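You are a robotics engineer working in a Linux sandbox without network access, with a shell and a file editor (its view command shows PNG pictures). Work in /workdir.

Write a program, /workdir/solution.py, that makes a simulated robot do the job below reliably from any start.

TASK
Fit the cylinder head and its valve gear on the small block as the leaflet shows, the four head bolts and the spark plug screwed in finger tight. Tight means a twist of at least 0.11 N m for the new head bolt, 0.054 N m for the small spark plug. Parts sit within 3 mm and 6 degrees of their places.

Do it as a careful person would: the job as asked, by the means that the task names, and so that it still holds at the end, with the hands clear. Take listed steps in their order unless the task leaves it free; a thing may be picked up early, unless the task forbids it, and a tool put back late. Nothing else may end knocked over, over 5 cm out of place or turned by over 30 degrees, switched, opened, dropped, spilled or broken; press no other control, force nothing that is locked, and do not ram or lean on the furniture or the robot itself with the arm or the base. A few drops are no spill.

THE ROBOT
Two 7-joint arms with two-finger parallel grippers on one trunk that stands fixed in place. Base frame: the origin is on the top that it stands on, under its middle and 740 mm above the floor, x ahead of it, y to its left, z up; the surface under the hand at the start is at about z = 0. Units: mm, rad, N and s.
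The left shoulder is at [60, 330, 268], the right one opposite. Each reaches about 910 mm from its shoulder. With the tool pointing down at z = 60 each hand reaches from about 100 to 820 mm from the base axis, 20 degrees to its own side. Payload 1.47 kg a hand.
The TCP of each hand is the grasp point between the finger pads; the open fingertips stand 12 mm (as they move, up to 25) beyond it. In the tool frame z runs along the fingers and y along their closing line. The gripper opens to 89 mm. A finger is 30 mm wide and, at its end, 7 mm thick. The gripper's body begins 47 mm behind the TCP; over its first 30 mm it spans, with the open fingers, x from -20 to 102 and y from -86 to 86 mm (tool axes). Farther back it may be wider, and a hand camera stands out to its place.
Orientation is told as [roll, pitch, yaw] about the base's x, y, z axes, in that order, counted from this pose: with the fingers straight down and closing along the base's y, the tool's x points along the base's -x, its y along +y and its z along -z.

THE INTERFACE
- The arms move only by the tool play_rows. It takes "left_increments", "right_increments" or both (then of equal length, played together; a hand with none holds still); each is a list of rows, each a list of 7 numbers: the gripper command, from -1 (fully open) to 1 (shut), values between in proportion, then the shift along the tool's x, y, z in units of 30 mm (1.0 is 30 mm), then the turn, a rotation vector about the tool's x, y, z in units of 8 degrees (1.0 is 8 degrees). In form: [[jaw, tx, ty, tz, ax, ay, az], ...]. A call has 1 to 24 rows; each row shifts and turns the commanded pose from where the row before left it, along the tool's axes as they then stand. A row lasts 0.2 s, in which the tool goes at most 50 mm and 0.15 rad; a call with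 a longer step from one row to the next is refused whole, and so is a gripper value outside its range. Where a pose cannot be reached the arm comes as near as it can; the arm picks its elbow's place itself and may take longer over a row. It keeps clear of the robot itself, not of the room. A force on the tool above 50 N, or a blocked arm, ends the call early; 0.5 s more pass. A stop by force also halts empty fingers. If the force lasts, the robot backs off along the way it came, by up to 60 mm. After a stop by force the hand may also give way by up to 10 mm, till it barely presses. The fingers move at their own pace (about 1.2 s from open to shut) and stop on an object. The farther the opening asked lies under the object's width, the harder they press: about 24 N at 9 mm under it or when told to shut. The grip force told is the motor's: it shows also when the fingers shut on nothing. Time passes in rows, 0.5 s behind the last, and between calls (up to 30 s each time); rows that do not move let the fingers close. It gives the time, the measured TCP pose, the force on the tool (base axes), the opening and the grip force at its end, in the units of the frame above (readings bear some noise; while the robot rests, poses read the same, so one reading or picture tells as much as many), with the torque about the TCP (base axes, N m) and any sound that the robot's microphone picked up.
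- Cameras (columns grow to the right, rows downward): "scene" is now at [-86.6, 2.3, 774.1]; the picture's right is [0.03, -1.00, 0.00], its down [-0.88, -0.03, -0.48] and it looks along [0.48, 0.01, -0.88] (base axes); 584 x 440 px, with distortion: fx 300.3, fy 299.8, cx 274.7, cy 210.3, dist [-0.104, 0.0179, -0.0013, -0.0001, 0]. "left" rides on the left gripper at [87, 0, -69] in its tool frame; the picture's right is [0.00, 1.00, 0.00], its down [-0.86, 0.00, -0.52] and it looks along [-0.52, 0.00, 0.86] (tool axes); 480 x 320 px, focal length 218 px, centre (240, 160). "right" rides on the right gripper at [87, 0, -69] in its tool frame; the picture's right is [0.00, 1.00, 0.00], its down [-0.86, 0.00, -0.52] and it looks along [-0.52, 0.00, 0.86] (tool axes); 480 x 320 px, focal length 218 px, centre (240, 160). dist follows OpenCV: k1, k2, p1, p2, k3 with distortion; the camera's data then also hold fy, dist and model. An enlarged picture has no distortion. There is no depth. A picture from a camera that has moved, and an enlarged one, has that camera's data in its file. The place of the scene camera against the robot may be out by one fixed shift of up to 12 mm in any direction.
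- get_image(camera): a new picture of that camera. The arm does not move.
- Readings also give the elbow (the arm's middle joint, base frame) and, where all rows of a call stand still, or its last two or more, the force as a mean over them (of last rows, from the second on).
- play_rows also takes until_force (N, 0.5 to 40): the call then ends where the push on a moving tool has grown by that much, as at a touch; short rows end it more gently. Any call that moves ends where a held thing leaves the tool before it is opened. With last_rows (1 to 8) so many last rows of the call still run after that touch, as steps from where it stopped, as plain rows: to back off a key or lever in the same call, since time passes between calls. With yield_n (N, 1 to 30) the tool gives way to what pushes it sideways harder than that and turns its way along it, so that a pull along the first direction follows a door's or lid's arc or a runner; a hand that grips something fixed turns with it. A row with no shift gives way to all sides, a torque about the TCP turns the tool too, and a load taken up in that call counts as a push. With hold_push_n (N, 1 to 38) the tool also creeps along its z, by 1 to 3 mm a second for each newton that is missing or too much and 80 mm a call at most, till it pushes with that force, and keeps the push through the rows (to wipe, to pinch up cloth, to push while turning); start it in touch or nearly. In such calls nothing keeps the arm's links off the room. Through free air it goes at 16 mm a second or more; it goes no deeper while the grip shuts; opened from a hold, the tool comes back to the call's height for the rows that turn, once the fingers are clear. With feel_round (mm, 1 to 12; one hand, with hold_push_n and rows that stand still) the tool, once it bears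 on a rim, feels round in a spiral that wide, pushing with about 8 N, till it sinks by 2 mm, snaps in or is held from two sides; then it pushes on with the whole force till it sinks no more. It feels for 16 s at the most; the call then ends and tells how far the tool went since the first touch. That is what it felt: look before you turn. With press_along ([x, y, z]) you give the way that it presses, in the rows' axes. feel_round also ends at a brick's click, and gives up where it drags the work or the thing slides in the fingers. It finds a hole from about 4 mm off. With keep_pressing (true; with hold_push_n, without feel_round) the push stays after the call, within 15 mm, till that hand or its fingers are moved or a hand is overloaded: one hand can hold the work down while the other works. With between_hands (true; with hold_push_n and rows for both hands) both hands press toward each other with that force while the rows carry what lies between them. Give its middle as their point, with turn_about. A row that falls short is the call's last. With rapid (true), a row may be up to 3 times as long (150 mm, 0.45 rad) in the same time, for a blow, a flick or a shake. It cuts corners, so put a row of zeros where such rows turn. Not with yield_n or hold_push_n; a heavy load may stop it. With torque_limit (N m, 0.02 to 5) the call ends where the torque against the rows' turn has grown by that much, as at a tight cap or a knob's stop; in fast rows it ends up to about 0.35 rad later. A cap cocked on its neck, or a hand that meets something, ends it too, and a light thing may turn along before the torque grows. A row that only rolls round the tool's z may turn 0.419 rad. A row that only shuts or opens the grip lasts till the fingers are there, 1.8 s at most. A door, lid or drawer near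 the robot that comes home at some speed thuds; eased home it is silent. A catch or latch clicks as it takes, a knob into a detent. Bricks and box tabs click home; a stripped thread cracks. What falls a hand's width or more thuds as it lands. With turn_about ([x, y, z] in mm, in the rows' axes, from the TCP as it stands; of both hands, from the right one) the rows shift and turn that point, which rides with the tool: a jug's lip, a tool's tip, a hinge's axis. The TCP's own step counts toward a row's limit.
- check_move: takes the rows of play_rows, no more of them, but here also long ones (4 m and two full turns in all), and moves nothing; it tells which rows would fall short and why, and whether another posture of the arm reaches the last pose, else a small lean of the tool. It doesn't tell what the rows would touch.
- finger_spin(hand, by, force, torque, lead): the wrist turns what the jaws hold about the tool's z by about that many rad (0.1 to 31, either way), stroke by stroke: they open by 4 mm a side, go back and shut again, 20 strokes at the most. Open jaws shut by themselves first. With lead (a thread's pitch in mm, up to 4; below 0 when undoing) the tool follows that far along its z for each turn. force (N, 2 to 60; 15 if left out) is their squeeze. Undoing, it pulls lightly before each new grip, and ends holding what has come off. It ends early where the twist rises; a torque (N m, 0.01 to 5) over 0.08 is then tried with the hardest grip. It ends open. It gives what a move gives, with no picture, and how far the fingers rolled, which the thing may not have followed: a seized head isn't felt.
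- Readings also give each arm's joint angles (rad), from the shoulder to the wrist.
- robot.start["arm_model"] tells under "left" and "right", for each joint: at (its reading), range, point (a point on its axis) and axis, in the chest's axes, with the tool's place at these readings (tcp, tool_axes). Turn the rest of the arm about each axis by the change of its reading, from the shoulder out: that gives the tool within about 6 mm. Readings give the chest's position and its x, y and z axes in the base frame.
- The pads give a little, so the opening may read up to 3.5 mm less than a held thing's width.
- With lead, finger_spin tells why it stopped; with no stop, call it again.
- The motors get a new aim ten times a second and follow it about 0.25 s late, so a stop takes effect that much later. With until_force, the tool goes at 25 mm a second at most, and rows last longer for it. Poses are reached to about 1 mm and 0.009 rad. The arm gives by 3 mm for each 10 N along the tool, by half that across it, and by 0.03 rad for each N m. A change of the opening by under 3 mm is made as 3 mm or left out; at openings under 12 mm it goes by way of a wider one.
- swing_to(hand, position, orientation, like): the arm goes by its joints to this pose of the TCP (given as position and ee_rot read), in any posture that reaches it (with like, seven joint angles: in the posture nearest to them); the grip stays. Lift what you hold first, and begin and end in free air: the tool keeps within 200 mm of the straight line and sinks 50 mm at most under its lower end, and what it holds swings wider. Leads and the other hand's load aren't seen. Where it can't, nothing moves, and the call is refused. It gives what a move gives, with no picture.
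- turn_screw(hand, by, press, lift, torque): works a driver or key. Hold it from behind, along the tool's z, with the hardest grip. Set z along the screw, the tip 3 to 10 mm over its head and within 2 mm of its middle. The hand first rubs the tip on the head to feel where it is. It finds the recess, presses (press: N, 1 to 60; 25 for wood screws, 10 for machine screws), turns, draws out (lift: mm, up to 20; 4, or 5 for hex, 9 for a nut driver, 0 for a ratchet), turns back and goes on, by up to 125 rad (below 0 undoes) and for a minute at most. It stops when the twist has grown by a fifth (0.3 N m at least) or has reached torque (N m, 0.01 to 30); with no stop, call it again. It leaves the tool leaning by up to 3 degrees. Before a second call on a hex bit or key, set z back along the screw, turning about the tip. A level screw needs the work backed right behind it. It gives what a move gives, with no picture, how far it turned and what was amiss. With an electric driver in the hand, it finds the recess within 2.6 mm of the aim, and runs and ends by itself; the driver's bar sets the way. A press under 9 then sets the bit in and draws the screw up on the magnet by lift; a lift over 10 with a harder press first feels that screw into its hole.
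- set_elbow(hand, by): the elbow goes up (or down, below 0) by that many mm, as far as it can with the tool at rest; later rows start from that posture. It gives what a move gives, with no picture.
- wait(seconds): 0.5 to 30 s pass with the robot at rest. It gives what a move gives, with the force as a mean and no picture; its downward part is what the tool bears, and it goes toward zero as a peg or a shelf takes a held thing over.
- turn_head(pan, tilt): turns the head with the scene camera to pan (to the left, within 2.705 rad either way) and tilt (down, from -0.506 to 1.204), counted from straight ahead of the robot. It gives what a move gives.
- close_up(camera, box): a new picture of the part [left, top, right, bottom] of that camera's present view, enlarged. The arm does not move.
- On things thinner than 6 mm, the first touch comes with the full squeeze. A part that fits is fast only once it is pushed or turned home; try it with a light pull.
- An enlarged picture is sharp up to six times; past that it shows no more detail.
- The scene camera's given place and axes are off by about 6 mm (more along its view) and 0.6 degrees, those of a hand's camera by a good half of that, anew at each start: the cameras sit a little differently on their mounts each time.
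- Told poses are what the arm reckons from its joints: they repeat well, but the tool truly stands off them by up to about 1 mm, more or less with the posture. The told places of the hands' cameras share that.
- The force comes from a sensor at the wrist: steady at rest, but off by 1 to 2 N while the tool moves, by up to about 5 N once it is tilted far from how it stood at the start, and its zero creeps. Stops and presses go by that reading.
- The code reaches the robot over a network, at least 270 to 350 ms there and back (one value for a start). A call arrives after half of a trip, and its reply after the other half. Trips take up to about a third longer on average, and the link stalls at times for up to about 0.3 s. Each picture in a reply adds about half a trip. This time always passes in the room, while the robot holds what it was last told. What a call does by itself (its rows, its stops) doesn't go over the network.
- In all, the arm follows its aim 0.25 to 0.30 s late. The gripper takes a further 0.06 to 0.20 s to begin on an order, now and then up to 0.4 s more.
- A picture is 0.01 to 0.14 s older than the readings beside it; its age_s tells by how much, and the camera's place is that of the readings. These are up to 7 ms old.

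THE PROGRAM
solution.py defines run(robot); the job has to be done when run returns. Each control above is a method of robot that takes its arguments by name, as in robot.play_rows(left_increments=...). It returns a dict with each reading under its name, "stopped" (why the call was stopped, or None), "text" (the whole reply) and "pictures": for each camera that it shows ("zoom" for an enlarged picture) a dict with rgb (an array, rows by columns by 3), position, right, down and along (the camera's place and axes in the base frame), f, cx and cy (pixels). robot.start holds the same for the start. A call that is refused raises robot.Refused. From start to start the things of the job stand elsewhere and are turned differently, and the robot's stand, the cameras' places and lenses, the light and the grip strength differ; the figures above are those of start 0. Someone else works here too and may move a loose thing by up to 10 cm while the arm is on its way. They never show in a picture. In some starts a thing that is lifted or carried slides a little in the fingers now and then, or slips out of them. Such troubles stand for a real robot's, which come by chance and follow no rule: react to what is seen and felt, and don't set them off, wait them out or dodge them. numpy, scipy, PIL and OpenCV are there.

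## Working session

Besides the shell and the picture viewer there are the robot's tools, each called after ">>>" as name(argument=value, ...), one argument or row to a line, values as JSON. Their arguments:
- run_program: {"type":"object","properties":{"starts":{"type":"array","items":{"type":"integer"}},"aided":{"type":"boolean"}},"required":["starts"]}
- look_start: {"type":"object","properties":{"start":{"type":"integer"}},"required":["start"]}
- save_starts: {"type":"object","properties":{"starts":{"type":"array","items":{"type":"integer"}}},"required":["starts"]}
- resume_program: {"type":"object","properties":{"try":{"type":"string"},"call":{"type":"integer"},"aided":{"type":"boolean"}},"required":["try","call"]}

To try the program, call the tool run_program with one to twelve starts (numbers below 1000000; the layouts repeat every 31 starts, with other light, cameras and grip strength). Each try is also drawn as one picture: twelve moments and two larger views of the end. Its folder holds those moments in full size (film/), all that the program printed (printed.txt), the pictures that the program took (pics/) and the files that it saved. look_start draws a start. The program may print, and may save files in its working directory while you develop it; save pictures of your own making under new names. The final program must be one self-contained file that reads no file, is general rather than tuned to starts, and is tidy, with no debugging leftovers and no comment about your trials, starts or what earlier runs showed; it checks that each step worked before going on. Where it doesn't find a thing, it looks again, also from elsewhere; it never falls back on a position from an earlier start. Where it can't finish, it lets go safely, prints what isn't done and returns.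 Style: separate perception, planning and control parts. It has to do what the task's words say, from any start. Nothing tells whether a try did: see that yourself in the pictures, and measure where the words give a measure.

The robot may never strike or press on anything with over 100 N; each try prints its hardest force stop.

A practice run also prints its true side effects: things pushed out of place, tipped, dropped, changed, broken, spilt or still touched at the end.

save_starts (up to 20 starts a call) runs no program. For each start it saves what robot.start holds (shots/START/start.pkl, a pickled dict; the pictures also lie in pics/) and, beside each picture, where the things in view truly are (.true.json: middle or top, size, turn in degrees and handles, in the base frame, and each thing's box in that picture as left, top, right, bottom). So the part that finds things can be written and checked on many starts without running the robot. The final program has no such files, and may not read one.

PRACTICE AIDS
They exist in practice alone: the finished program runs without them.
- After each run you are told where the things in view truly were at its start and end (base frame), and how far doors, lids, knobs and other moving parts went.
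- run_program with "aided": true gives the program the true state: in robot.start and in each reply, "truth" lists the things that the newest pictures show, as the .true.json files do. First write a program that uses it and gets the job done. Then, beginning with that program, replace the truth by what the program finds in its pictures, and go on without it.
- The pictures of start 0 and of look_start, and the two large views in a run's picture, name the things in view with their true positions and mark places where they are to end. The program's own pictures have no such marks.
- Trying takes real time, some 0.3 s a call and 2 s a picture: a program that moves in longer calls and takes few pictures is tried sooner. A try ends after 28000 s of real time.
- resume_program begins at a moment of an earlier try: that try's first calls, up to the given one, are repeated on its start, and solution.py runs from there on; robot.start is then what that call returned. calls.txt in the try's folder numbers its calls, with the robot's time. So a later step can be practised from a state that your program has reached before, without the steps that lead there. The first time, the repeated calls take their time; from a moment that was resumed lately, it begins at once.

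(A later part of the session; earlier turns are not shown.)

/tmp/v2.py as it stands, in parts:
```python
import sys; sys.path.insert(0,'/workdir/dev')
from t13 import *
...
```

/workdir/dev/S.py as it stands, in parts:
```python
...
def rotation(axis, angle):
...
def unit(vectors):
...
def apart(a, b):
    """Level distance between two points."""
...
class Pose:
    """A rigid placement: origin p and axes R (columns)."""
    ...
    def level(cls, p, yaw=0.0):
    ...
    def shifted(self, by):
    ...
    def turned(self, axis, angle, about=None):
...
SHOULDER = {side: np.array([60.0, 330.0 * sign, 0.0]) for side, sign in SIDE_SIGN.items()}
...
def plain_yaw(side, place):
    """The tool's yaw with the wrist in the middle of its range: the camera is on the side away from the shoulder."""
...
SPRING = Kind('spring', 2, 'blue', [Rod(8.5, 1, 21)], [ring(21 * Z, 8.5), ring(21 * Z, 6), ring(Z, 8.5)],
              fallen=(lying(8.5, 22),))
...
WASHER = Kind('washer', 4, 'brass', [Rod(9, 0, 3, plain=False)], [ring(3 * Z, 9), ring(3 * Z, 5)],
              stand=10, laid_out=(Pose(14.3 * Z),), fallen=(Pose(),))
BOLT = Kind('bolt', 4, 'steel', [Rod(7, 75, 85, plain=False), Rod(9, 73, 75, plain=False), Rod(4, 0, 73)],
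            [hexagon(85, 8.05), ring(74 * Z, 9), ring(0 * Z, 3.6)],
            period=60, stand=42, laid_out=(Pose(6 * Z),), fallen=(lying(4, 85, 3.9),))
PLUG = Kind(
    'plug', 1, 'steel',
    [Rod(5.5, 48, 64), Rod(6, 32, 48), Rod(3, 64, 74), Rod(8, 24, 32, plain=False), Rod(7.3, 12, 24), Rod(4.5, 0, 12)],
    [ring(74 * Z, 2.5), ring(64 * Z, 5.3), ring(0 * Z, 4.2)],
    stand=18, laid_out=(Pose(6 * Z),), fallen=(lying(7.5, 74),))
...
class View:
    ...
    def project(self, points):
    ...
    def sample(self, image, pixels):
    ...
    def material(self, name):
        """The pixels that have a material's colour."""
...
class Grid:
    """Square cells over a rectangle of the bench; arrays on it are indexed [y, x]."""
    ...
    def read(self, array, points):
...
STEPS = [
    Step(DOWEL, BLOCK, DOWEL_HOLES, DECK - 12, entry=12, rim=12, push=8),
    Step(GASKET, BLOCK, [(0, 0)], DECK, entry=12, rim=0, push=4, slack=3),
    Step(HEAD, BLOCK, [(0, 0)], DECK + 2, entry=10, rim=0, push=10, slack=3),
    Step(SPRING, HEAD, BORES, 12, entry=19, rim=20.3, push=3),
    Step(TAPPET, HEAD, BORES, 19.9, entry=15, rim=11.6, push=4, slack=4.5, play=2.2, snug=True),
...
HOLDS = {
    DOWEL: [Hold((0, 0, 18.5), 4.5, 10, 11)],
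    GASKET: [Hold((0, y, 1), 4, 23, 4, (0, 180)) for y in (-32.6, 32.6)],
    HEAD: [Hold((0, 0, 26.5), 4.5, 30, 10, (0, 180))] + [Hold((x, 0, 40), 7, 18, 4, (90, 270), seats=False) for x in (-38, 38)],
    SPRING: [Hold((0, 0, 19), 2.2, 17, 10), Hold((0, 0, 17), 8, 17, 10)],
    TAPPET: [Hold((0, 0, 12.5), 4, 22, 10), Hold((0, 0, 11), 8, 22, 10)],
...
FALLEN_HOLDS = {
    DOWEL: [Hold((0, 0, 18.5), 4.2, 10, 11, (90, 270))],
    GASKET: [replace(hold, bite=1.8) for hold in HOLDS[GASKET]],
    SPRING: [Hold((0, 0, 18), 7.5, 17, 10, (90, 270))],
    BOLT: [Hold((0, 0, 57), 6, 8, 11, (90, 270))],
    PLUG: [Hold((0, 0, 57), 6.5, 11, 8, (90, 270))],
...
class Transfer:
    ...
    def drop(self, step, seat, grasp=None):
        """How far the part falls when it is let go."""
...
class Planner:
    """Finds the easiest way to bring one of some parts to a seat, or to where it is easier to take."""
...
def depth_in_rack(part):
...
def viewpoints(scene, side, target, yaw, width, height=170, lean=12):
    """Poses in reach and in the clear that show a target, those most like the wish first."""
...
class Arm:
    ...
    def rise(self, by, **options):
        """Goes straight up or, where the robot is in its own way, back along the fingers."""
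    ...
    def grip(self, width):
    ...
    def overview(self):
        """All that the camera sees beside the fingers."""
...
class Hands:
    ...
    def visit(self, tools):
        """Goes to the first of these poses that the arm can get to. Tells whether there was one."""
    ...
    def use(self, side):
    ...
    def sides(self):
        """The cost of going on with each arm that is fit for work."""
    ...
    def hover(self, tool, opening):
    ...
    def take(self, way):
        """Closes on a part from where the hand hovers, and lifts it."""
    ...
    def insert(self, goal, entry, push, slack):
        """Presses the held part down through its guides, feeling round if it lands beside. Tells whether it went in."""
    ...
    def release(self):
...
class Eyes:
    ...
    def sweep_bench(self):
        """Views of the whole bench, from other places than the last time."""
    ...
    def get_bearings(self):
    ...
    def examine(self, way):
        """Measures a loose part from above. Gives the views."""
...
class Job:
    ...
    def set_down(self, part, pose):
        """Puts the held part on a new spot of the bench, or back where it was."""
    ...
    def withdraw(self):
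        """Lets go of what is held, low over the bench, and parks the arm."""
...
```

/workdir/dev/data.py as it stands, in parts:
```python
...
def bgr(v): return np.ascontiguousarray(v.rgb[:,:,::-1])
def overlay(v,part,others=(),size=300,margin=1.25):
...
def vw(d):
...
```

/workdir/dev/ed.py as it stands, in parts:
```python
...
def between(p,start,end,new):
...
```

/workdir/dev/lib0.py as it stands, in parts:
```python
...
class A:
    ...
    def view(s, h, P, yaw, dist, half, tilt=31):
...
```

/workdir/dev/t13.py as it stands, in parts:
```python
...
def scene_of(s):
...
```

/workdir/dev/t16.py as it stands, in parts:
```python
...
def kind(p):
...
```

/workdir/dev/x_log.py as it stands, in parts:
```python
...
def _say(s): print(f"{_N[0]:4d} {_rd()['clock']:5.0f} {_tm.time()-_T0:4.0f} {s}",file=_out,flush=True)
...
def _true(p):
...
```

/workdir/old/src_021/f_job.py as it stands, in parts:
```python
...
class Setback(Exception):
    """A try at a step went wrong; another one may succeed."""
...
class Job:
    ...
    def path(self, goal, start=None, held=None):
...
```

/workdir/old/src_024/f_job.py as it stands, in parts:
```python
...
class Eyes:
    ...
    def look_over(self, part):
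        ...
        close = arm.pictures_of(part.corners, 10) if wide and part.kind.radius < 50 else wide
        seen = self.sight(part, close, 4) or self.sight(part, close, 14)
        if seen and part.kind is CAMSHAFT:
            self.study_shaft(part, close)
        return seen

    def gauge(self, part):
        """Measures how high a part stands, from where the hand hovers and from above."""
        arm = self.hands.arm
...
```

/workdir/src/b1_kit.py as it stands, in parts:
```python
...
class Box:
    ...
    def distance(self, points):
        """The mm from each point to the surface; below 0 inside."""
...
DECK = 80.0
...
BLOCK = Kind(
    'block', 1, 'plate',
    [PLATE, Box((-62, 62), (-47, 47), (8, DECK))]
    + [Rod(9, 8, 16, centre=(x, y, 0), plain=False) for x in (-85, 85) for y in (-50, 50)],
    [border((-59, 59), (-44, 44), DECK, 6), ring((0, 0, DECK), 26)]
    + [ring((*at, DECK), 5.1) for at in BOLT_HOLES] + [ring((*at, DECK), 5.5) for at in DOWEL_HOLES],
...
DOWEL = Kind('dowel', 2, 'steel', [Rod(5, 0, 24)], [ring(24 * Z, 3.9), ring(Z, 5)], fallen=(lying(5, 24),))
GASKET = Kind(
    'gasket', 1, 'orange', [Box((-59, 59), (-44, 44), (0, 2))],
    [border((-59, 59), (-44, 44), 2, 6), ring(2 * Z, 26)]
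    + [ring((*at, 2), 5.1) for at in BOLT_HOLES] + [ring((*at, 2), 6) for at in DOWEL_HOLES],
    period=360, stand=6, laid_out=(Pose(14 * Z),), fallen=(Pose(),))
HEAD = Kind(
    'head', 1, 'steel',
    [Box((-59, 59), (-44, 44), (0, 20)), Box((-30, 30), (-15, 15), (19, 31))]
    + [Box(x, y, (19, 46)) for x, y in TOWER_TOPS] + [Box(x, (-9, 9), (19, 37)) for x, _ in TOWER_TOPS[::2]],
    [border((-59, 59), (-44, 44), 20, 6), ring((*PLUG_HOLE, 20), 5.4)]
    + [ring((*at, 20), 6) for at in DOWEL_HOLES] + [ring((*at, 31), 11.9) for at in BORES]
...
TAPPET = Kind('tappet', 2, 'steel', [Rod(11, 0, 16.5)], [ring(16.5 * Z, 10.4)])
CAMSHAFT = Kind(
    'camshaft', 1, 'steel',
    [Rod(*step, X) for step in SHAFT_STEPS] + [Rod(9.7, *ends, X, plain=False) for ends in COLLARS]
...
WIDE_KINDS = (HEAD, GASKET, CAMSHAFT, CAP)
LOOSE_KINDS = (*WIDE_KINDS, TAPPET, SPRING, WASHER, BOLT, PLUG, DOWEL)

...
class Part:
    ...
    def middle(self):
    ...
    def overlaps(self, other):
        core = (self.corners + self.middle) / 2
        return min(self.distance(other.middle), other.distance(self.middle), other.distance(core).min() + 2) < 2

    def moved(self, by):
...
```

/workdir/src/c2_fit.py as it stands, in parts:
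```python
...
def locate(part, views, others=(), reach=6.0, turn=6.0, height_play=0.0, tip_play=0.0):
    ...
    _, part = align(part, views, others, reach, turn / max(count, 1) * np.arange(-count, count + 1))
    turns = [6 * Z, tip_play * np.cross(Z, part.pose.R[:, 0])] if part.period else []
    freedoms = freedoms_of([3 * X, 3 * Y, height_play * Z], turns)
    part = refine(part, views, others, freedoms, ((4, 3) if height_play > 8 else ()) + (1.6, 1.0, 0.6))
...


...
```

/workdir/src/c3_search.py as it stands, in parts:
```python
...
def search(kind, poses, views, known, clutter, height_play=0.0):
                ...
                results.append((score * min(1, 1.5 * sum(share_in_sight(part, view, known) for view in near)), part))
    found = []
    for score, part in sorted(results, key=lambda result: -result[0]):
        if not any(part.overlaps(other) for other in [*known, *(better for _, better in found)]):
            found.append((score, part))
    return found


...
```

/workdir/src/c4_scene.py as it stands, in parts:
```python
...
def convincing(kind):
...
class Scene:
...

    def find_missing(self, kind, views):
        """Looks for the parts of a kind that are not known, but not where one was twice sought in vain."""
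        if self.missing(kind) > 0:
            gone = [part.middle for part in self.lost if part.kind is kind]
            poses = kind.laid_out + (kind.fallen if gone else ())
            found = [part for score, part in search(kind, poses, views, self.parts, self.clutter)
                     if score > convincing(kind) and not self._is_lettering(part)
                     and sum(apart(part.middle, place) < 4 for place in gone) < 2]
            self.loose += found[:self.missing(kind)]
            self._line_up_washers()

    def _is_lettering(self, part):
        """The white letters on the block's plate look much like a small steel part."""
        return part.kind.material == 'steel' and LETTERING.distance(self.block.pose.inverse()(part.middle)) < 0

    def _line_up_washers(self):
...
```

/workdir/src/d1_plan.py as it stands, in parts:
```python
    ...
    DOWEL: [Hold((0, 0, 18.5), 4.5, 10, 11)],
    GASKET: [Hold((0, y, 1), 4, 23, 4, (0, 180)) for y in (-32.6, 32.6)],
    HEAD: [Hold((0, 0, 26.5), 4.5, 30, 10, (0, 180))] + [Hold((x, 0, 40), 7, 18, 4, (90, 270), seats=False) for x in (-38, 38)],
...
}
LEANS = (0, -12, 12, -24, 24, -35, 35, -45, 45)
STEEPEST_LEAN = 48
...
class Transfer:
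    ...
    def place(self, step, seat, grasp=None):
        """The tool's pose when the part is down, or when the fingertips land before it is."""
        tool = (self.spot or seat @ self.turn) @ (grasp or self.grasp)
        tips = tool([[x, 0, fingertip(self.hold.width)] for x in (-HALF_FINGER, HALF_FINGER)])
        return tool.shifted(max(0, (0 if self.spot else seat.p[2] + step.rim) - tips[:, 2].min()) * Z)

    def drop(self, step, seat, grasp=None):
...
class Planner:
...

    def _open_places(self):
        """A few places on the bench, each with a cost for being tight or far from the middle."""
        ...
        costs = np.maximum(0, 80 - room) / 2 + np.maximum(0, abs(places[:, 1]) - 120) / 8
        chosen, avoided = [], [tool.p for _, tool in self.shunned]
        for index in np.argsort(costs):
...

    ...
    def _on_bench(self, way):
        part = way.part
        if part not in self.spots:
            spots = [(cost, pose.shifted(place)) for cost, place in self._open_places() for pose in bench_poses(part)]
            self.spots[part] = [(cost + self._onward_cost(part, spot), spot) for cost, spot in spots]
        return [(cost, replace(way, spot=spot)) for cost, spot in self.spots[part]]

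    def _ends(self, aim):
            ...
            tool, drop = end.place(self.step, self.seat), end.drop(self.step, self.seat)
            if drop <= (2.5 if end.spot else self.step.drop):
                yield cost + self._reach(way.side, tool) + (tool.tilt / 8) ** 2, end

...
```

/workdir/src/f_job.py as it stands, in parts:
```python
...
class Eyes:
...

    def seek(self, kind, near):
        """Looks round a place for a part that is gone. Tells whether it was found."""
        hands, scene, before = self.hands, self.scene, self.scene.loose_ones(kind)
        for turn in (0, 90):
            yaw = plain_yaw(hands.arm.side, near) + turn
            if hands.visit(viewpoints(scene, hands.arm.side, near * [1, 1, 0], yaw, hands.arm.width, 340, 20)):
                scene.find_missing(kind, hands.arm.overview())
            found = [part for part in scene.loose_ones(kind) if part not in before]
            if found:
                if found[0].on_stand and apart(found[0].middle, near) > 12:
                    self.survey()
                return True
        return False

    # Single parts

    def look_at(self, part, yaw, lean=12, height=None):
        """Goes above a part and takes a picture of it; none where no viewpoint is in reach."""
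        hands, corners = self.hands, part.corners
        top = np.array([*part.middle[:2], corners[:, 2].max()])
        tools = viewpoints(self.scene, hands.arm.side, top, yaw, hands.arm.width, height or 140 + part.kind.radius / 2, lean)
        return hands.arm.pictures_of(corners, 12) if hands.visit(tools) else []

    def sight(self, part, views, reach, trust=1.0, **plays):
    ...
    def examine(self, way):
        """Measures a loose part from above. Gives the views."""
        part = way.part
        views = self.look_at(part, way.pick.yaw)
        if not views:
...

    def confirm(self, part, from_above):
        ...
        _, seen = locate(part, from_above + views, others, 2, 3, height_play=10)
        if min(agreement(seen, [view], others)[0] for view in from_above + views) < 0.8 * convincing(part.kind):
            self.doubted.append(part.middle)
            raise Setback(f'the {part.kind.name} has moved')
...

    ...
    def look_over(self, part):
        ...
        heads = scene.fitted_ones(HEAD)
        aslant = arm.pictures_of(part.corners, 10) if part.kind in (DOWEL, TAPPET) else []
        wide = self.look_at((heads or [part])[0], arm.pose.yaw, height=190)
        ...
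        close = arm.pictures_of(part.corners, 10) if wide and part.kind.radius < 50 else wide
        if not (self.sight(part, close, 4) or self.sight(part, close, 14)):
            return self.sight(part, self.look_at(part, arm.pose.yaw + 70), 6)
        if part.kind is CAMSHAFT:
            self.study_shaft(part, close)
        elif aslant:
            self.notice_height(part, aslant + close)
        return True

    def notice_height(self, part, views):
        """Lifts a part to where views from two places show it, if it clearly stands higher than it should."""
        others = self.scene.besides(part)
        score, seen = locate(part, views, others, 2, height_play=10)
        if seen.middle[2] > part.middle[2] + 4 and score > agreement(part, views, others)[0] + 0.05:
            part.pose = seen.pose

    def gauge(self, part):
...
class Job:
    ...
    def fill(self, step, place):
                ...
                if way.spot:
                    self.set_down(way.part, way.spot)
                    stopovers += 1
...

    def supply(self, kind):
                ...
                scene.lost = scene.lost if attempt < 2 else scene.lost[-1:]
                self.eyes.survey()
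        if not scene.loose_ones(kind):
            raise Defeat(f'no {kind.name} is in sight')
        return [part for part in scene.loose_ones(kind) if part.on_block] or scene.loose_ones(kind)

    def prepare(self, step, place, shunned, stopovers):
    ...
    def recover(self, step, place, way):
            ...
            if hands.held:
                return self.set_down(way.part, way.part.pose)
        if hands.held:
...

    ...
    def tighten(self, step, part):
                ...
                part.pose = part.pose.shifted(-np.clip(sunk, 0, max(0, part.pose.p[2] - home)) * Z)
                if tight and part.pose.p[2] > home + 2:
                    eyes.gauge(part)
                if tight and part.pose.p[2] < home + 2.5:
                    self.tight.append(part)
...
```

```bash
cd /workdir; grep -c "NOT SEEN" runs/02[4-9]*/log.txt runs/030*/log.txt | grep -v ":0"; grep -h "NOT SEEN" runs/02[4-9]*/log.txt runs/030*/log.txt | head -20
cat > /tmp/e1.py <<'E'
import sys; sys.path.insert(0,'/workdir/dev'); from ed import *
sub('b1_kit.py',("""        return min(self.distance(other.middle), other.distance(self.middle), other.distance(core).min() + 2) < 2
""","""        return min(self.distance(other.middle), other.distance(self.middle), other.distance(core).min()) < 0
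"""))
sub('c2_fit.py',("""    turns = [6 * Z, tip_play * np.cross(Z, part.pose.R[:, 0])] if part.period else []
""","""    turns = [6 * Z, tip_play * X, tip_play * Y] if part.period else []
"""))
sub('c3_search.py',("""    found = []
    for score, part in sorted(results, key=lambda result: -result[0]):
        if not any(part.overlaps(other) for other in [*known, *(better for _, better in found)]):
            found.append((score, part))
    return found
""","""    return distinct(results, known)


def search_work(kind, views, known):
    \"\"\"Like `search`, for a part that has fallen onto the block or onto what is fitted there.\"\"\"
    deck = next(part for part in known if part.kind is BLOCK).pose(DECK * Z)
    grid, results = Grid(deck - 75, deck + 75, 1.5), []
    heights = np.zeros(grid.shape, np.float32)
    tops = [part.pose(solid.corners) for part in known for solid in part.kind.solids]
    for corners in sorted(tops, key=lambda corners: corners[:, 2].max()):
        grid.fill(heights, corners, corners[:, 2].max())
    for pose in kind.fallen + (() if kind.stand else (Pose(),)):
        for yaw in range(0, max(1, int(Part(kind, pose).period)), 6):
            part = Part(kind, Pose.level(deck, yaw) @ pose)
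            footprint = grid.fill(np.zeros(grid.shape, np.uint8), 0.8 * (part.corners - deck) + deck, 1)
            rests = cv2.dilate(heights, footprint)
            rows, columns = np.nonzero(heights >= DECK)
            shifts = np.column_stack([grid.place(np.transpose([columns, rows])), rests[rows, columns]]) - deck
            scores = agreement(part, views, (), shifts, 1.0)
            for _ in range(6):
                best = shifts[scores.argmax()]
                results.append((scores.max(), part.moved(Pose(best))))
                scores[np.linalg.norm(shifts - best, axis=1) < 10] = 0
    return distinct([locate(part, views, known, 2, 4, height_play=2) for _, part in distinct(results, known)[:8]], known)


def distinct(results, known):
    \"\"\"The (agreement, part) pairs, the best first, without those that overlap a better or a known part.\"\"\"
    found = []
    for score, part in sorted(results, key=lambda result: -result[0]):
        if not any(part.overlaps(other) for other in [*known, *(better for _, better in found)]):
            found.append((score, part))
    return found
"""))
between('c4_scene.py',"    def find_missing(self, kind, views):","    def _is_lettering",'''    def find_missing(self, kind, views):
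        """Looks on the bench for the parts of a kind that are not known."""
        if self.missing(kind) > 0:
            poses = kind.laid_out + (kind.fallen if any(part.kind is kind for part in self.lost) else ())
            self.take_in(kind, search(kind, poses, views, self.parts, self.clutter))

    def take_in(self, kind, results):
        """Adds the convincing results of a search, but none where a part was twice sought in vain."""
        gone = [part.middle for part in self.lost if part.kind is kind]
        found = [part for score, part in results if score > convincing(kind) and not self._is_lettering(part)
                 and sum(apart(part.middle, place) < 4 for place in gone) < 2]
        self.loose += found[:self.missing(kind)]
        self._line_up_washers()

''')
sub('d1_plan.py',("GASKET: [Hold((0, y, 1), 4, 23, 4, (0, 180))","GASKET: [Hold((0, y, 1), 4, 23, 0, (0, 180))"),
("""        if part not in self.spots:
            spots = [(cost, pose.shifted(place)) for cost, place in self._open_places() for pose in bench_poses(part)]
            self.spots[part] = [(cost + self._onward_cost(part, spot), spot) for cost, spot in spots]
        return [(cost, replace(way, spot=spot)) for cost, spot in self.spots[part]]
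""","""        if (part, side) not in self.spots:
            spots = [(cost, pose.shifted(place)) for cost, place in self._open_places(side) for pose in bench_poses(part)]
            self.spots[part, side] = [(cost + self._onward_cost(part, spot), spot) for cost, spot in spots]
        return [(cost, replace(way, spot=spot)) for cost, spot in self.spots[part, side]]
"""),("""        part = way.part
        if (part, side)""","""        part, side = way.part, way.side
        if (part, side)"""))
between('d1_plan.py',"    def _open_places(self):","        chosen, avoided",'''    def _open_places(self, side):
        """A few places on the bench, each with a cost for being tight, awkward for an arm or far from the seat."""
        places = np.array([(x, y, 0) for x in range(160, 621, 20) for y in range(-620, 621, 20)], float)
        room = self.scene.open_ground(places) - self.step.kind.radius
        reach, onward = (np.hypot(*(places - point).T[:2]) for point in (SHOULDER[side], self.seat.p))
        costs = np.maximum(0, 80 - room) / 2 + np.maximum(0, abs(reach - 400) - 130) / 3 + onward / 12
''')
between('f_job.py',"    def seek(self, kind, near):","    # Single parts",'''    def seek(self, kind, near):
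        """Looks round a place for a part that is gone. Tells whether it was found."""
        hands, scene, before, views = self.hands, self.scene, self.scene.loose_ones(kind), []
        for turn in (-40, 40):
            yaw = plain_yaw(hands.arm.side, near) + turn
            if hands.visit(viewpoints(scene, hands.arm.side, near * [1, 1, 0], yaw, hands.arm.width, 340, 20)):
                views += hands.arm.overview()
        scene.find_missing(kind, views)
        if scene.loose_ones(kind) == before and apart(near, scene.block.pose.p) < 130:
            self.seek_on_work(kind)
        found = [part for part in scene.loose_ones(kind) if part not in before]
        if found and found[0].on_stand and apart(found[0].middle, near) > 12:
            self.survey()
        return bool(found)

    def seek_on_work(self, kind):
        scene, views = self.scene, []
        work = (scene.fitted_ones(HEAD) or [Part(GASKET, scene.block.pose.shifted(DECK * Z))])[0]
        for turn in (-70, 0, 70):
            views += self.look_at(work, plain_yaw(self.hands.arm.side, work.middle) + turn, lean=22, height=190)
        scene.take_in(kind, search_work(kind, views, scene.parts))

''')
sub('f_job.py',("""        if min(agreement(seen, [view], others)[0] for view in from_above + views) < 0.8 * convincing(part.kind):
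""","""        score = min(agreement(seen, [view], others)[0] for view in from_above + views)
        if score < 0.8 * convincing(part.kind) or seen.corners[:, 2].min() < -2:
"""),
("if part.kind in (DOWEL, TAPPET) else []","if part.kind in (DOWEL, GASKET, HEAD, TAPPET, CAP) else []"),
("""        if not (self.sight(part, close, 4) or self.sight(part, close, 14)):
            return self.sight(part, self.look_at(part, arm.pose.yaw + 70), 6)
        if part.kind is CAMSHAFT:
            self.study_shaft(part, close)
        elif aslant:
            self.notice_height(part, aslant + close)
        return True
""","""        seen = self.sight(part, close, 4) or self.sight(part, close, 14)
        if aslant and close:
            seen |= self.notice_height(part, aslant + close)
        if seen and part.kind is CAMSHAFT:
            self.study_shaft(part, close)
        return seen or self.sight(part, self.look_at(part, arm.pose.yaw + 70), 6)
"""),
("""        score, seen = locate(part, views, others, 2, height_play=10)
        if seen.middle[2] > part.middle[2] + 4 and score > agreement(part, views, others)[0] + 0.05:
            part.pose = seen.pose
""","""        score, seen = locate(part, views, others, 2, height_play=10, tip_play=4)
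        clearly = score > max(0.8 * convincing(part.kind), agreement(part, views, others)[0] + 0.05)
        higher = clearly and seen.middle[2] > part.middle[2] + 3.5
        if higher:
            part.pose = seen.pose
        return higher
"""),
("""Lifts a part to where views from two places show it, if it clearly stands higher than it should.""","""Tells whether views from two places show a part higher than it should be, and if so lifts it there."""),
("""                self.eyes.survey()
        if not scene.loose_ones(kind):
""","""                self.eyes.survey()
            if not scene.loose_ones(kind):
                self.eyes.seek_on_work(kind)
        if not scene.loose_ones(kind):
"""),
("""                if tight and part.pose.p[2] > home + 2:
                    eyes.gauge(part)
""","""                if not tight or part.pose.p[2] > home + 2:
                    eyes.gauge(part)
                    part.pose.p[2] = np.clip(part.pose.p[2], home, home + thread.length)
"""))
E
python3 /tmp/e1.py; time python3 /tmp/v2.py | head -8
```

```text
runs/024_start14/log.txt:1
runs/030_start5/log.txt:1
 145   220  291   NOT SEEN #67 dowel true[-0.2 -0.4  0. ] t0
 227   333  461   NOT SEEN #84 gasket true[-1.2 -2.8  6. ] t6
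[ 72.38 205.28   0.  ] -169.45097865296106
(0, 0) 203.1171018085708 ('left', -24, array([280., 560.,   0.]))
(1, 0) 203.0658538442102 ('left', -24, array([280., 560.,   0.]))
(-1, 0) 203.17148277200687 ('left', -24, array([280., 560.,   0.]))
(0, 1) 203.30345413129896 ('left', -24, array([280., 560.,   0.]))
(0, -1) 202.9676576007309 ('left', -24, array([280., 560.,   0.]))
(0, 2) 203.5266623141306 ('left', -24, array([280., 560.,   0.]))
(0, 3) 203.78667319482955 ('left', -24, array([280., 560.,   0.]))
real	0m13.955s
user	0m11.614s
sys	0m0.317s
```

```bash
cd /workdir; sed -n '/slipped/,$p' runs/030_start19/log.txt | grep -v "gripped\|lifted\|entry\|lowered" | cut -c1-200 | head -40; cat > /tmp/v4.py <<'E'
import sys; sys.path.insert(0,'/workdir/dev')
from data import *
from S import *
V=views('030_start19')
for n,d in V.items():
    if n>240 and 'look_over' in d['who']: print(n,d['who'][:3],d['side'],round(d['f']),d['told']['p'].round())
E
python3 /tmp/v4.py
```

```text
 327   464  612 SETBACK the tappet slipped out of the fingers
 334   468  617 SEEK tappet [188.  -7.  68.] True [array([428., -59.,   8.]), array([184.,  -4.,   8.])]
 338   478  628   examined #122 tappet [184.1  -3.2   8.2] true[-0.1  0.2 -0.2] t0
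 340   478  636 way tappet right lean0 hold0 tw6 open34 g[-1. -5. 33.] crowd0 seat tilt0
 343   484  637   confirmed #123 [184.1  -3.2   8.2] true[-0.1  0.2 -0.2] t0
 353   503  646    play_rows r ['until_force'] at[335.  40. 146.] STOP=stopped in row 15 (right hand): the force on the tool changed by as much as was asked; the commanded pose now lies on the row's l
 361   510  666   placed #129 tappet off[-0.4 -0.1  0. ] roll0.0 true[ 0.1 -0.3 -0.1] t0 ok
 365   519  671   examined #130 tappet [428.  -59.4   8.2] true[-0.   0.4 -0.2] t0
 367   519  674 way tappet right lean0 hold0 tw-66 open34 g[ 4. -2. 33.] crowd1 seat tilt0
 370   525  675   confirmed #131 [428.  -59.4   8.2] true[-0.   0.4 -0.2] t0
 390   556  700   placed #137 tappet off[0.2 0.1 0. ] roll0.0 true[ 0.9  0.3 -0.1] t0 ok
 411   596  739   examined #145 camshaft [368.6 550.4  17.3] true[-0.6  1.6 -0.3] t173 roll-180.0
 413   596  819 way camshaft left lean45 hold1 tw104 open18 g[-52.  28. -28.] crowd0 seat tilt35
 416   625  821   confirmed #146 [368.6 550.4  17.3] true[-0.6  1.6 -0.3] t173
 454   684  926   placed #159 camshaft off[0.3 0.6 2.4] roll95.0 true[ 0.3  0.8 -0.4] t96 AGAIN
 472   718  965   examined #167 camshaft [335.7  32.2 129.5] true[ 0.3  0.8 -0.5] t96 roll95.0
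 474   718  974 way camshaft left lean35 hold1 tw45 open18 g[-52.  34.  20.] crowd8 seat tilt35
 477   734  976   confirmed #168 [335.7  32.2 129.5] true[ 0.3  0.8 -0.5] t96
 508   778 1068   placed #181 camshaft off[ 0.1 -0.2  0.8] roll25.0 true[0.9 0.8 0.2] t26 AGAIN
 525   808 1104   examined #189 camshaft [335.1  32.3 127.9] true[0.9 0.7 0.1] t26 roll25.0
 527   808 1108 way camshaft left lean0 hold0 tw42 open18 g[-52.  15.  33.] crowd0 seat tilt25
 530   820 1110   confirmed #190 [335.1  32.3 127.9] true[0.9 0.7 0.1] t26
 564   867 1182   placed #203 camshaft off[ 0.5 -0.5  1. ] roll2.5 true[1.1 1.2 0. ] t1 ok
 568   882 1186   examined #204 cap [416.7 401.9   7. ] true[-0.7  1.1  0. ] t0
 570   882 1187 way cap left lean0 hold0 tw8 open68 g[ 0.  0. 25.] crowd0 seat tilt0
 573   886 1188   confirmed #205 [416.7 401.9   7. ] true[-0.7  1.1  0. ] t0
 595   918 1216   placed #212 cap off[ 0.2 -0.1  0. ] roll0.0 true[1.1 1.1 0. ] t0 ok
 599   925 1219   examined #213 cap [227.7 418.    7. ] true[-0.7  1.   0. ] t0
 601   925 1219 way cap left lean0 hold0 tw-30 open68 g[ 9.  0. 25.] crowd0 seat tilt0
 604   929 1221   confirmed #214 [227.7 418.    7. ] true[-0.7  1.   0. ] t0
 626   962 1262   placed #221 cap off[1.2 0.2 0. ] roll0.0 true[1.3 2.  0. ] t0 ok
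 631   975 1269   examined #222 washer [ 426.5 -138.7   15.8] true[1.5 0.7 0.2] t0
 633   975 1271 way washer left lean0 hold0 tw139 open30 g[-5.  0. 24.] crowd6 seat tilt0
 636   981 1273   confirmed #223 [ 426.5 -138.7   15.8] true[1.5 0.7 0.2] t0
 655  1008 1310   placed #228 washer off[ 0.6 -0.2  0. ] roll0.0 true[ 1.2  0.5 -0.5] t0 ok
 659  1017 1317   examined #229 washer [ 424.4 -181.3   15.8] true[1.6 1.3 0.2] t0
 661  1017 1319 way washer left lean0 hold1 tw-128 open30 g[ 0.  0. 24.] crowd5 seat tilt0
 664  1022 1321   confirmed #230 [ 424.4 -181.3   15.8] true[1.6 1.3 0.2] t0
 687  1056 1355   placed #235 washer off[ 1.8 -1.8  0. ] roll0.0 true[-0.2  1.4 -0.5] t0 AGAIN
 691  1060 1357   examined #236 washer [313.6 -10.2 143.5] true[-0.6  1.2 -0.5] t0
241 ['look_at', 'look_over', 'inspect'] left 554 [375.  29. 319.]
242 ['look_over', 'inspect', 'seat'] left 1292 [376.  29. 319.]
360 ['look_at', 'look_over', 'inspect'] right 563 [376.  32. 318.]
361 ['look_over', 'inspect', 'seat'] right 1292 [374.  31. 317.]
```

```bash
cd /workdir; cat > /tmp/v4.py <<'E'
import sys; sys.path.insert(0,'/workdir/dev')
from data import *
from S import *
V=views('030_start19')
v=vw(V[360]); known=[p for p in v.parts if p.on_block or p.kind is BLOCK]
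ims=[]
for kind in (WASHER,SPRING,DOWEL,TAPPET,CAP,BOLT,PLUG):
    t=time.time(); r=search_work(kind,[v],known)
    print(kind.name,f'{time.time()-t:.0f}s',[(round(s,2),p.middle.round(),round(p.pose.tilt)) for s,p in r[:3]])
    ims.append(overlay(v,r[0][1],known,size=240,margin=2))
im=bgr(v); im=cv2.resize(im,None,fx=2,fy=2)
cv2.imwrite('pics/m.png',np.vstack([im,np.hstack(ims[:4])]))
E
python3 /tmp/v4.py
```

```text
washer 0s [(0.92, array([315.,  31., 123.]), 0), (0.9, array([366.,  31., 104.]), 0)]
spring 4s [(0.57, array([358.,  64., 160.]), 0), (0.49, array([319.,  31., 126.]), 0), (0.45, array([344.,  47., 146.]), 90)]
dowel 3s [(0.72, array([368.,  32., 135.]), 0), (0.59, array([342.,  16., 143.]), 90), (0.44, array([338.,  63., 153.]), 90)]
tappet 0s [(0.48, array([347.,  48., 146.]), 0), (0.45, array([369.,  32., 111.]), 0), (0.43, array([355.,  66., 153.]), 0)]
cap 3s [(0.57, array([341.,  -3., 155.]), 0), (0.46, array([371.,  52., 114.]), 0), (0.39, array([347.,  30., 148.]), 0)]
bolt 6s [(0.48, array([334.,  33., 147.]), 86), (0.47, array([351.,  27., 149.]), 86), (0.4, array([342., -30., 111.]), 86)]
plug 6s [(0.46, array([370.,   3., 110.]), 90), (0.46, array([342.,  -4., 154.]), 90), (0.46, array([343.,  40., 150.]), 90)]
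```

View /workdir/pics/m.png

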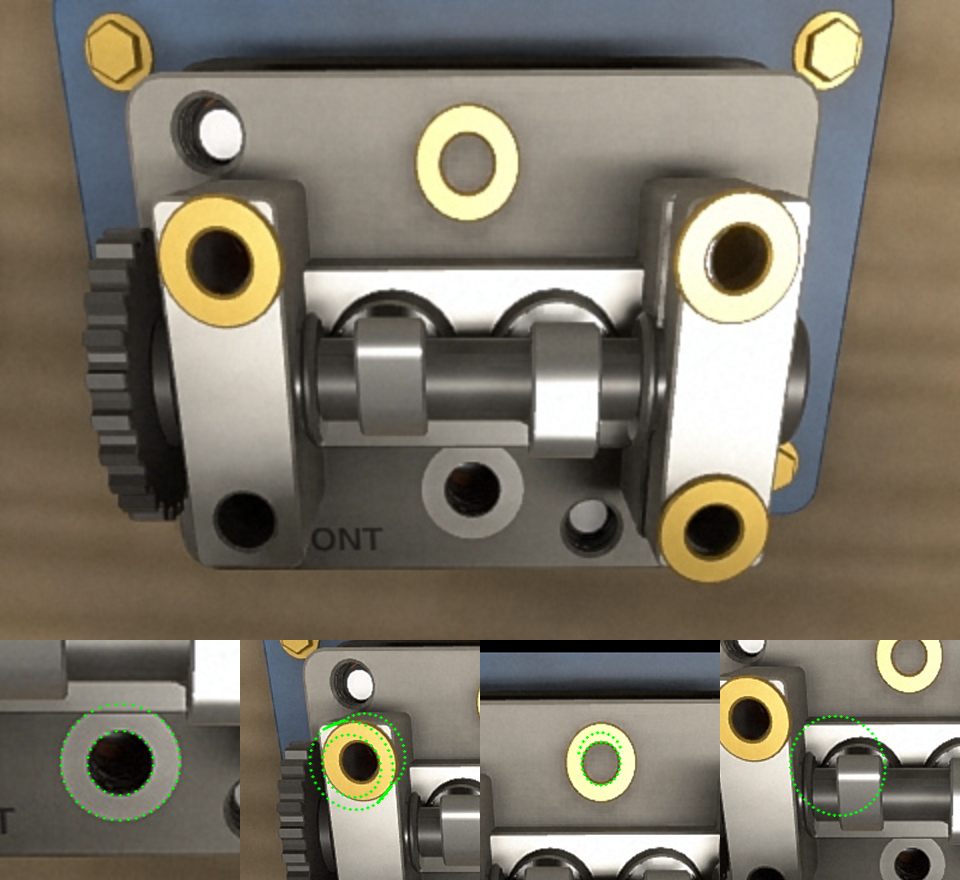

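```bash
cd /workdir; cat > /tmp/e1.py <<'E'
import sys; sys.path.insert(0,'/workdir/dev'); from ed import *
between('c3_search.py',"def search_work(kind","def distinct(",'''def colour_share(part, views):
    """How much of what the views show just inside a part's rim has its colour."""
    points = 0.8 * part.corners + 0.2 * part.middle
    return np.mean([view.sample(np.float32(view.material(part.kind.material)), view.project(points[None])) for view in views])


def search_work(kind, views, known):
    """Like `search`, but warier, for a part that has fallen onto the block or onto what is fitted there."""
    deck = next(part for part in known if part.kind is BLOCK).pose(DECK * Z)
    grid, guesses = Grid(deck - 75, deck + 75, 1.5), []
    heights = np.zeros(grid.shape, np.float32)
    solids = [part.pose(solid.corners) for part in known for solid in part.kind.solids]
    for corners in sorted(solids, key=lambda corners: corners[:, 2].max()):
        grid.fill(heights, corners, corners[:, 2].max())
    rows, columns = np.nonzero(heights >= DECK)
    for pose in kind.fallen + (() if kind.stand else (Pose(),)):
        for yaw in range(0, max(1, int(Part(kind, pose).period)), 6):
            part = Part(kind, Pose.level(deck, yaw) @ pose)
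            rests = cv2.dilate(heights, grid.fill(np.zeros(grid.shape, np.uint8), 0.8 * part.corners + 0.2 * deck, 1))
            shifts = np.column_stack([grid.place(np.transpose([columns, rows])), rests[rows, columns]]) - deck
            scores = agreement(part, views, (), shifts, 1.0)
            for _ in range(6):
                best = shifts[scores.argmax()]
                guesses.append((scores.max(), part.moved(Pose(best))))
                scores[np.linalg.norm(shifts - best, axis=1) < 10] = 0
    results = [locate(part, views, known, 2, 4, height_play=2) for _, part in distinct(guesses, known)[:8]]
    return distinct([(0.85 * score, part) for score, part in results if colour_share(part, views) > 0.2], known)


''')
sub('f_job.py',("""        scene.take_in(kind, search_work(kind, views, scene.parts))
""","""        scene.take_in(kind, search_work(kind, views, scene.parts) if views else [])
"""))
E
python3 /tmp/e1.py; sed -i 's/ims.append(overlay(v,r\[0\]\[1\].*/print("   ",[round(colour_share(p,[v]),2) for s,p in r[:3]])/; /imwrite/d' /tmp/v4.py; python3 /tmp/v4.py
```

```text
washer 0s [(0.76, array([366.,  31., 104.]), 0)]
    [np.float32(0.73)]
spring 4s []
    []
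dowel 3s [(0.5, array([342.,  16., 143.]), 90), (0.37, array([338.,  63., 153.]), 90), (0.37, array([324.,  -3., 157.]), 0)]
    [np.float32(1.0), np.float32(0.95), np.float32(0.27)]
tappet 0s [(0.41, array([347.,  48., 146.]), 0), (0.38, array([369.,  32., 111.]), 0), (0.37, array([355.,  66., 153.]), 0)]
    [np.float32(1.0), np.float32(0.51), np.float32(0.5)]
cap 3s [(0.49, array([341.,  -3., 155.]), 0), (0.39, array([371.,  52., 114.]), 0), (0.34, array([347.,  30., 148.]), 0)]
    [np.float32(0.54), np.float32(0.88), np.float32(1.0)]
bolt 6s [(0.41, array([334.,  33., 147.]), 86), (0.4, array([351.,  27., 149.]), 86), (0.34, array([342., -30., 111.]), 86)]
    [np.float32(0.95), np.float32(0.79), np.float32(0.38)]
plug 7s [(0.39, array([370.,   3., 110.]), 90), (0.39, array([342.,  -4., 154.]), 90), (0.39, array([343.,  40., 150.]), 90)]
    [np.float32(0.95), np.float32(0.63), np.float32(0.99)]
```

```bash
cd /workdir; cat > dev/x_topple.py <<'E'


FALLEN_HOLDS[TAPPET]=[Hold((0, 0, 9), 9, 22, 10, (90, 270))]
FALLEN_HOLDS[CAP]=[Hold((0, 0, 7), 7, 56, 9, (0, 180))]
HOLDS[TAPPET]=[Hold((0, 0, 9), 8, 22, 10, (90, 270))]
HOLDS[CAP]=[Hold((0, 0, 7), 6, 56, 9, (0, 180))]
_target=[None]
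def bench_poses(part):
    p=Part(part.kind,_target[0]); pose=p.pose.shifted(-np.array([*p.middle[:2],p.corners[:,2].min()]))
    return [pose.turned(Z,yaw,np.zeros(3)) for yaw in range(0,360,30)]
Planner._onward_cost=lambda s,p,spot:0
Planner._aims=lambda s,way:[(0,(way,s._on_bench))]
def _flip(j,part,angle):
    h=j.hands; step=next(s for s in STEPS if s.kind is part.kind)
    _target[0]=Pose(R=rotation(Y if part.kind is CAP else X,angle))
    seat=j.scene.block.pose.shifted(100*Z)
    for first in (1,0):
        c,way=Planner(j.scene,step,seat,[part],h.sides() if first else {way.side:0},[],0).best()
        if way is None: _say('no way'); return
        h.use(way.side)
        if first and part.pose.tilt<5:
            h.arm.grip(way.opening); j.eyes.examine(way)
    _say(f'flip {part.kind.name} {angle} {way.side} lean{way.lean} cost{c:.0f} {way.spot.p}')
    h.hover(way.pick,way.opening); h.take(way); j.set_down(part,way.spot)
def _do(j):
    j.eyes.get_bearings(); h=j.hands
    for kind in (CAP,TAPPET):
        for part,angles in zip(j.scene.loose_ones(kind),((90,),(90,180))):
            try:
                for a in angles: _flip(j,part,a)
            except Setback: 
                j.withdraw(); h.use('left'); continue
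            for turn,lean in ((0,12),(70,12),(-70,35)):
                h.arm.grip(34); j.eyes.look_at(part,plain_yaw(h.arm.side,part.middle)+turn,lean)
                _say(f'look #{_N[1]} {kind.name} {angles} {part.middle.round(1)}{_true(part)}')
            for turn in (-40,40):
                if h.visit(viewpoints(j.scene,h.arm.side,part.middle*[1,1,0],plain_yaw(h.arm.side,part.middle)+turn,h.arm.width,340,20)): h.arm.overview()
            _say(f'seekviews #{_N[1]}')
    j.eyes.sweep_bench(); _say(f'sweep #{_N[1]}')
Job.do=_do
E
cat dev/x_log.py dev/x_topple.py > /tmp/tail.py; python3 dev/data.py /tmp/tail.py; cat > /tmp/v5.py <<'E'
import sys; sys.path.insert(0,'/workdir/dev')
from t13 import *
import S
src=open('/workdir/dev/x_topple.py').read().split('def _flip')[0]
exec(src,S.__dict__)
for s in (2,3):
  sc=scene_of(s)
  for kind in (CAP,TAPPET):
    part=sc.loose_ones(kind)[0]; step=next(s for s in STEPS if s.kind is part.kind)
    for angle in (90,180):
        S._target[0]=Pose(R=rotation(Y if part.kind is CAP else X,angle)); t=time.time()
        c,way=Planner(sc,step,sc.block.pose.shifted(100*Z),[part],{'left':0,'right':0},[],0).best()
        print(kind.name,angle,c,way and (way.side,way.lean,way.spot.p,way.drop(step,way.spot)),time.time()-t)
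        if way: part.pose=way.spot
E
timeout 500 python3 /tmp/v5.py
```

```text
cap 90 inf None 0.5606467723846436
cap 180 inf None 1.120398998260498
tappet 90 inf None 1.5868377685546875
tappet 180 inf None 3.415212631225586
cap 90 inf None 0.7973856925964355
cap 180 inf None 1.7585880756378174
tappet 90 inf None 1.4078269004821777
tappet 180 inf None 2.8942909240722656
```

```bash
cd /workdir; python3 - <<'E'
import sys; sys.path.insert(0,'/workdir/dev'); from ed import *
sub('d1_plan.py',("""            if drop <= (2.5 if end.spot else self.step.drop):
""","""            if drop <= (BENCH_DROPS.get(way.part.kind, 2.5) if end.spot else self.step.drop):
"""),("""LEANS = (0,""","""BENCH_DROPS = {CAP: 12, TAPPET: 12}     # squat parts may be let go higher up than the others
LEANS = (0,"""))
E
timeout 500 python3 /tmp/v5.py; grep -n "def set_down" -A10 src/f_job.py
```

```text
cap 90 443.3642516751022 ('left', 45, array([ 173.94, -176.5 ,    8.75]), np.float64(8.220562748477114)) 0.7900056838989258
cap 180 481.2069241718097 ('right', -45, array([160.,  60.,  14.]), np.float64(9.97056274847714)) 1.574793815612793
tappet 90 443.91142200238875 ('right', -45, array([160.01, 228.25,  10.96]), np.float64(6.718020490174084)) 2.1143054962158203
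tappet 180 inf None 1.0438237190246582
cap 90 446.7871166103945 ('right', 45, array([173.94, 196.5 ,   8.75]), np.float64(8.220562748477143)) 1.1696772575378418
cap 180 451.7033679806422 ('left', 45, array([460., 500.,  14.]), np.float64(9.97056274847714)) 1.3786883354187012
tappet 90 inf None 1.758317232131958
tappet 180 inf None 3.180074691772461
282:    def set_down(self, part, pose):
283-        """Puts the held part on a new spot of the bench, or back where it was."""
284-        hands, goal = self.hands, pose @ self.hands.grasp
285-        if not hands.insert(goal, depth_in_rack(Part(part.kind, pose)) + 4, push=4, slack=8) and pose is not part.pose:
286-            hands.arm.rise(hands.HOVER, step=12)
287-            raise Setback(f'something lies under the {part.kind.name}', goal)
288-        hands.release()
289-        part.pose = pose
290-        self.scene.loose.append(part)
291-
292-    def recover(self, step, place, way):
```

```bash
cd /workdir; python3 - <<'E'
import sys; sys.path.insert(0,'/workdir/dev'); from ed import *
sub('d1_plan.py',("""            if drop <= (BENCH_DROPS.get(way.part.kind, 2.5) if end.spot else self.step.drop):
""","""            if drop <= (self.step.drop if end.turn else 10 if way.part.kind in SQUAT_KINDS else 2.5):
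"""),("""BENCH_DROPS = {CAP: 12, TAPPET: 12}     # squat parts may be let go higher up than the others
LEANS = (0,""","""LEANS = (0,"""),
("""        tool = (self.spot or seat @ self.turn) @ (grasp or self.grasp)
""","""        tool = (self.spot or seat @ self.turn) @ (grasp or self.grasp)
        if self.spot and self.part.kind in SQUAT_KINDS and tool.tilt > 24:
            tool = tool.turned(unit(np.cross(Z, tool.R[:, 2])), 22, self.spot(self.part.kind.middle))
"""))
sub('b1_kit.py',("""LOOSE_KINDS = (""","""SQUAT_KINDS = (TAPPET, CAP)     # let go aslant or a little above the bench, these still fall flat
LOOSE_KINDS = ("""))
between('f_job.py',"    def set_down(self, part, pose):","    def recover(",'''    def set_down(self, step, way, back=False):
        """Puts the held part on its new spot of the bench, or back where it was."""
        hands, part = self.hands, way.part
        pose = part.pose if back else way.spot
        goal = pose @ hands.grasp if back else way.place(step, None, hands.grasp)
        if not hands.insert(goal, depth_in_rack(Part(part.kind, pose)) + 6, push=4, slack=8) and not back:
            hands.arm.rise(hands.HOVER, step=12)
            raise Setback(f'something lies under the {part.kind.name}', goal)
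        hands.release()
        part.pose = pose
        self.scene.loose.append(part)

''')
sub('f_job.py',("self.set_down(way.part, way.spot)","self.set_down(step, way)"),("self.set_down(way.part, way.part.pose)","self.set_down(step, way, back=True)"))
sub('/workdir/dev/x_topple.py',("j.set_down(part,way.spot)","j.set_down(step,way)"))
E
sed -i 's/way.drop(step,way.spot))/way.drop(step,way.spot),way.place(step,None).tilt)/' /tmp/v5.py; timeout 500 python3 /tmp/v5.py
```

```text
cap 90 92.07942263316377 ('left', -35, array([156.5 ,  53.94,   8.75]), np.float64(2.6575371576340974), 32.99999999999998) 1.3022801876068115
cap 180 150.9892475560883 ('left', -24, array([ 180., -180.,   14.]), np.float64(7.0585259628888135), 44.0) 2.458793878555298
tappet 90 101.02025949247547 ('right', -24, array([160.01,  68.25,  10.96]), np.float64(5.270372487169155), 43.99999999999998) 2.8503470420837402
tappet 180 140.7791126975601 ('left', 35, array([459.98, 580.  ,  16.5 ]), np.float64(7.757762332794449), 33.00000000000001) 2.891123056411743
cap 90 107.61601832275855 ('left', 35, array([453.94, 496.5 ,   8.75]), np.float64(2.6575371576340956), 32.999999999999986) 1.941115140914917
cap 180 107.03381491431173 ('left', 35, array([ 260., -120.,   14.]), np.float64(6.894676886928897), 33.00000000000001) 0.731759786605835
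tappet 90 105.45909510144041 ('right', 35, array([171.75, 180.01,  10.96]), np.float64(1.207392668044644), 32.999999999999986) 2.4771296977996826
tappet 180 inf None 1.8580381870269775
```

```bash
cd /workdir; cat dev/x_log.py dev/x_topple.py > /tmp/tail.py; python3 dev/data.py /tmp/tail.py; timeout 280 python3 dev/mock.py 1; tail -3 /tmp/mock/log.txt
```

```text
 744   479   41    finger_spin r [] at[308. -20. 168.] STOP=the twist at the wrist rose to the torque asked for | 
 744   479   41   screwed (True, np.float64(7.5))
 747   484   41 END []
```

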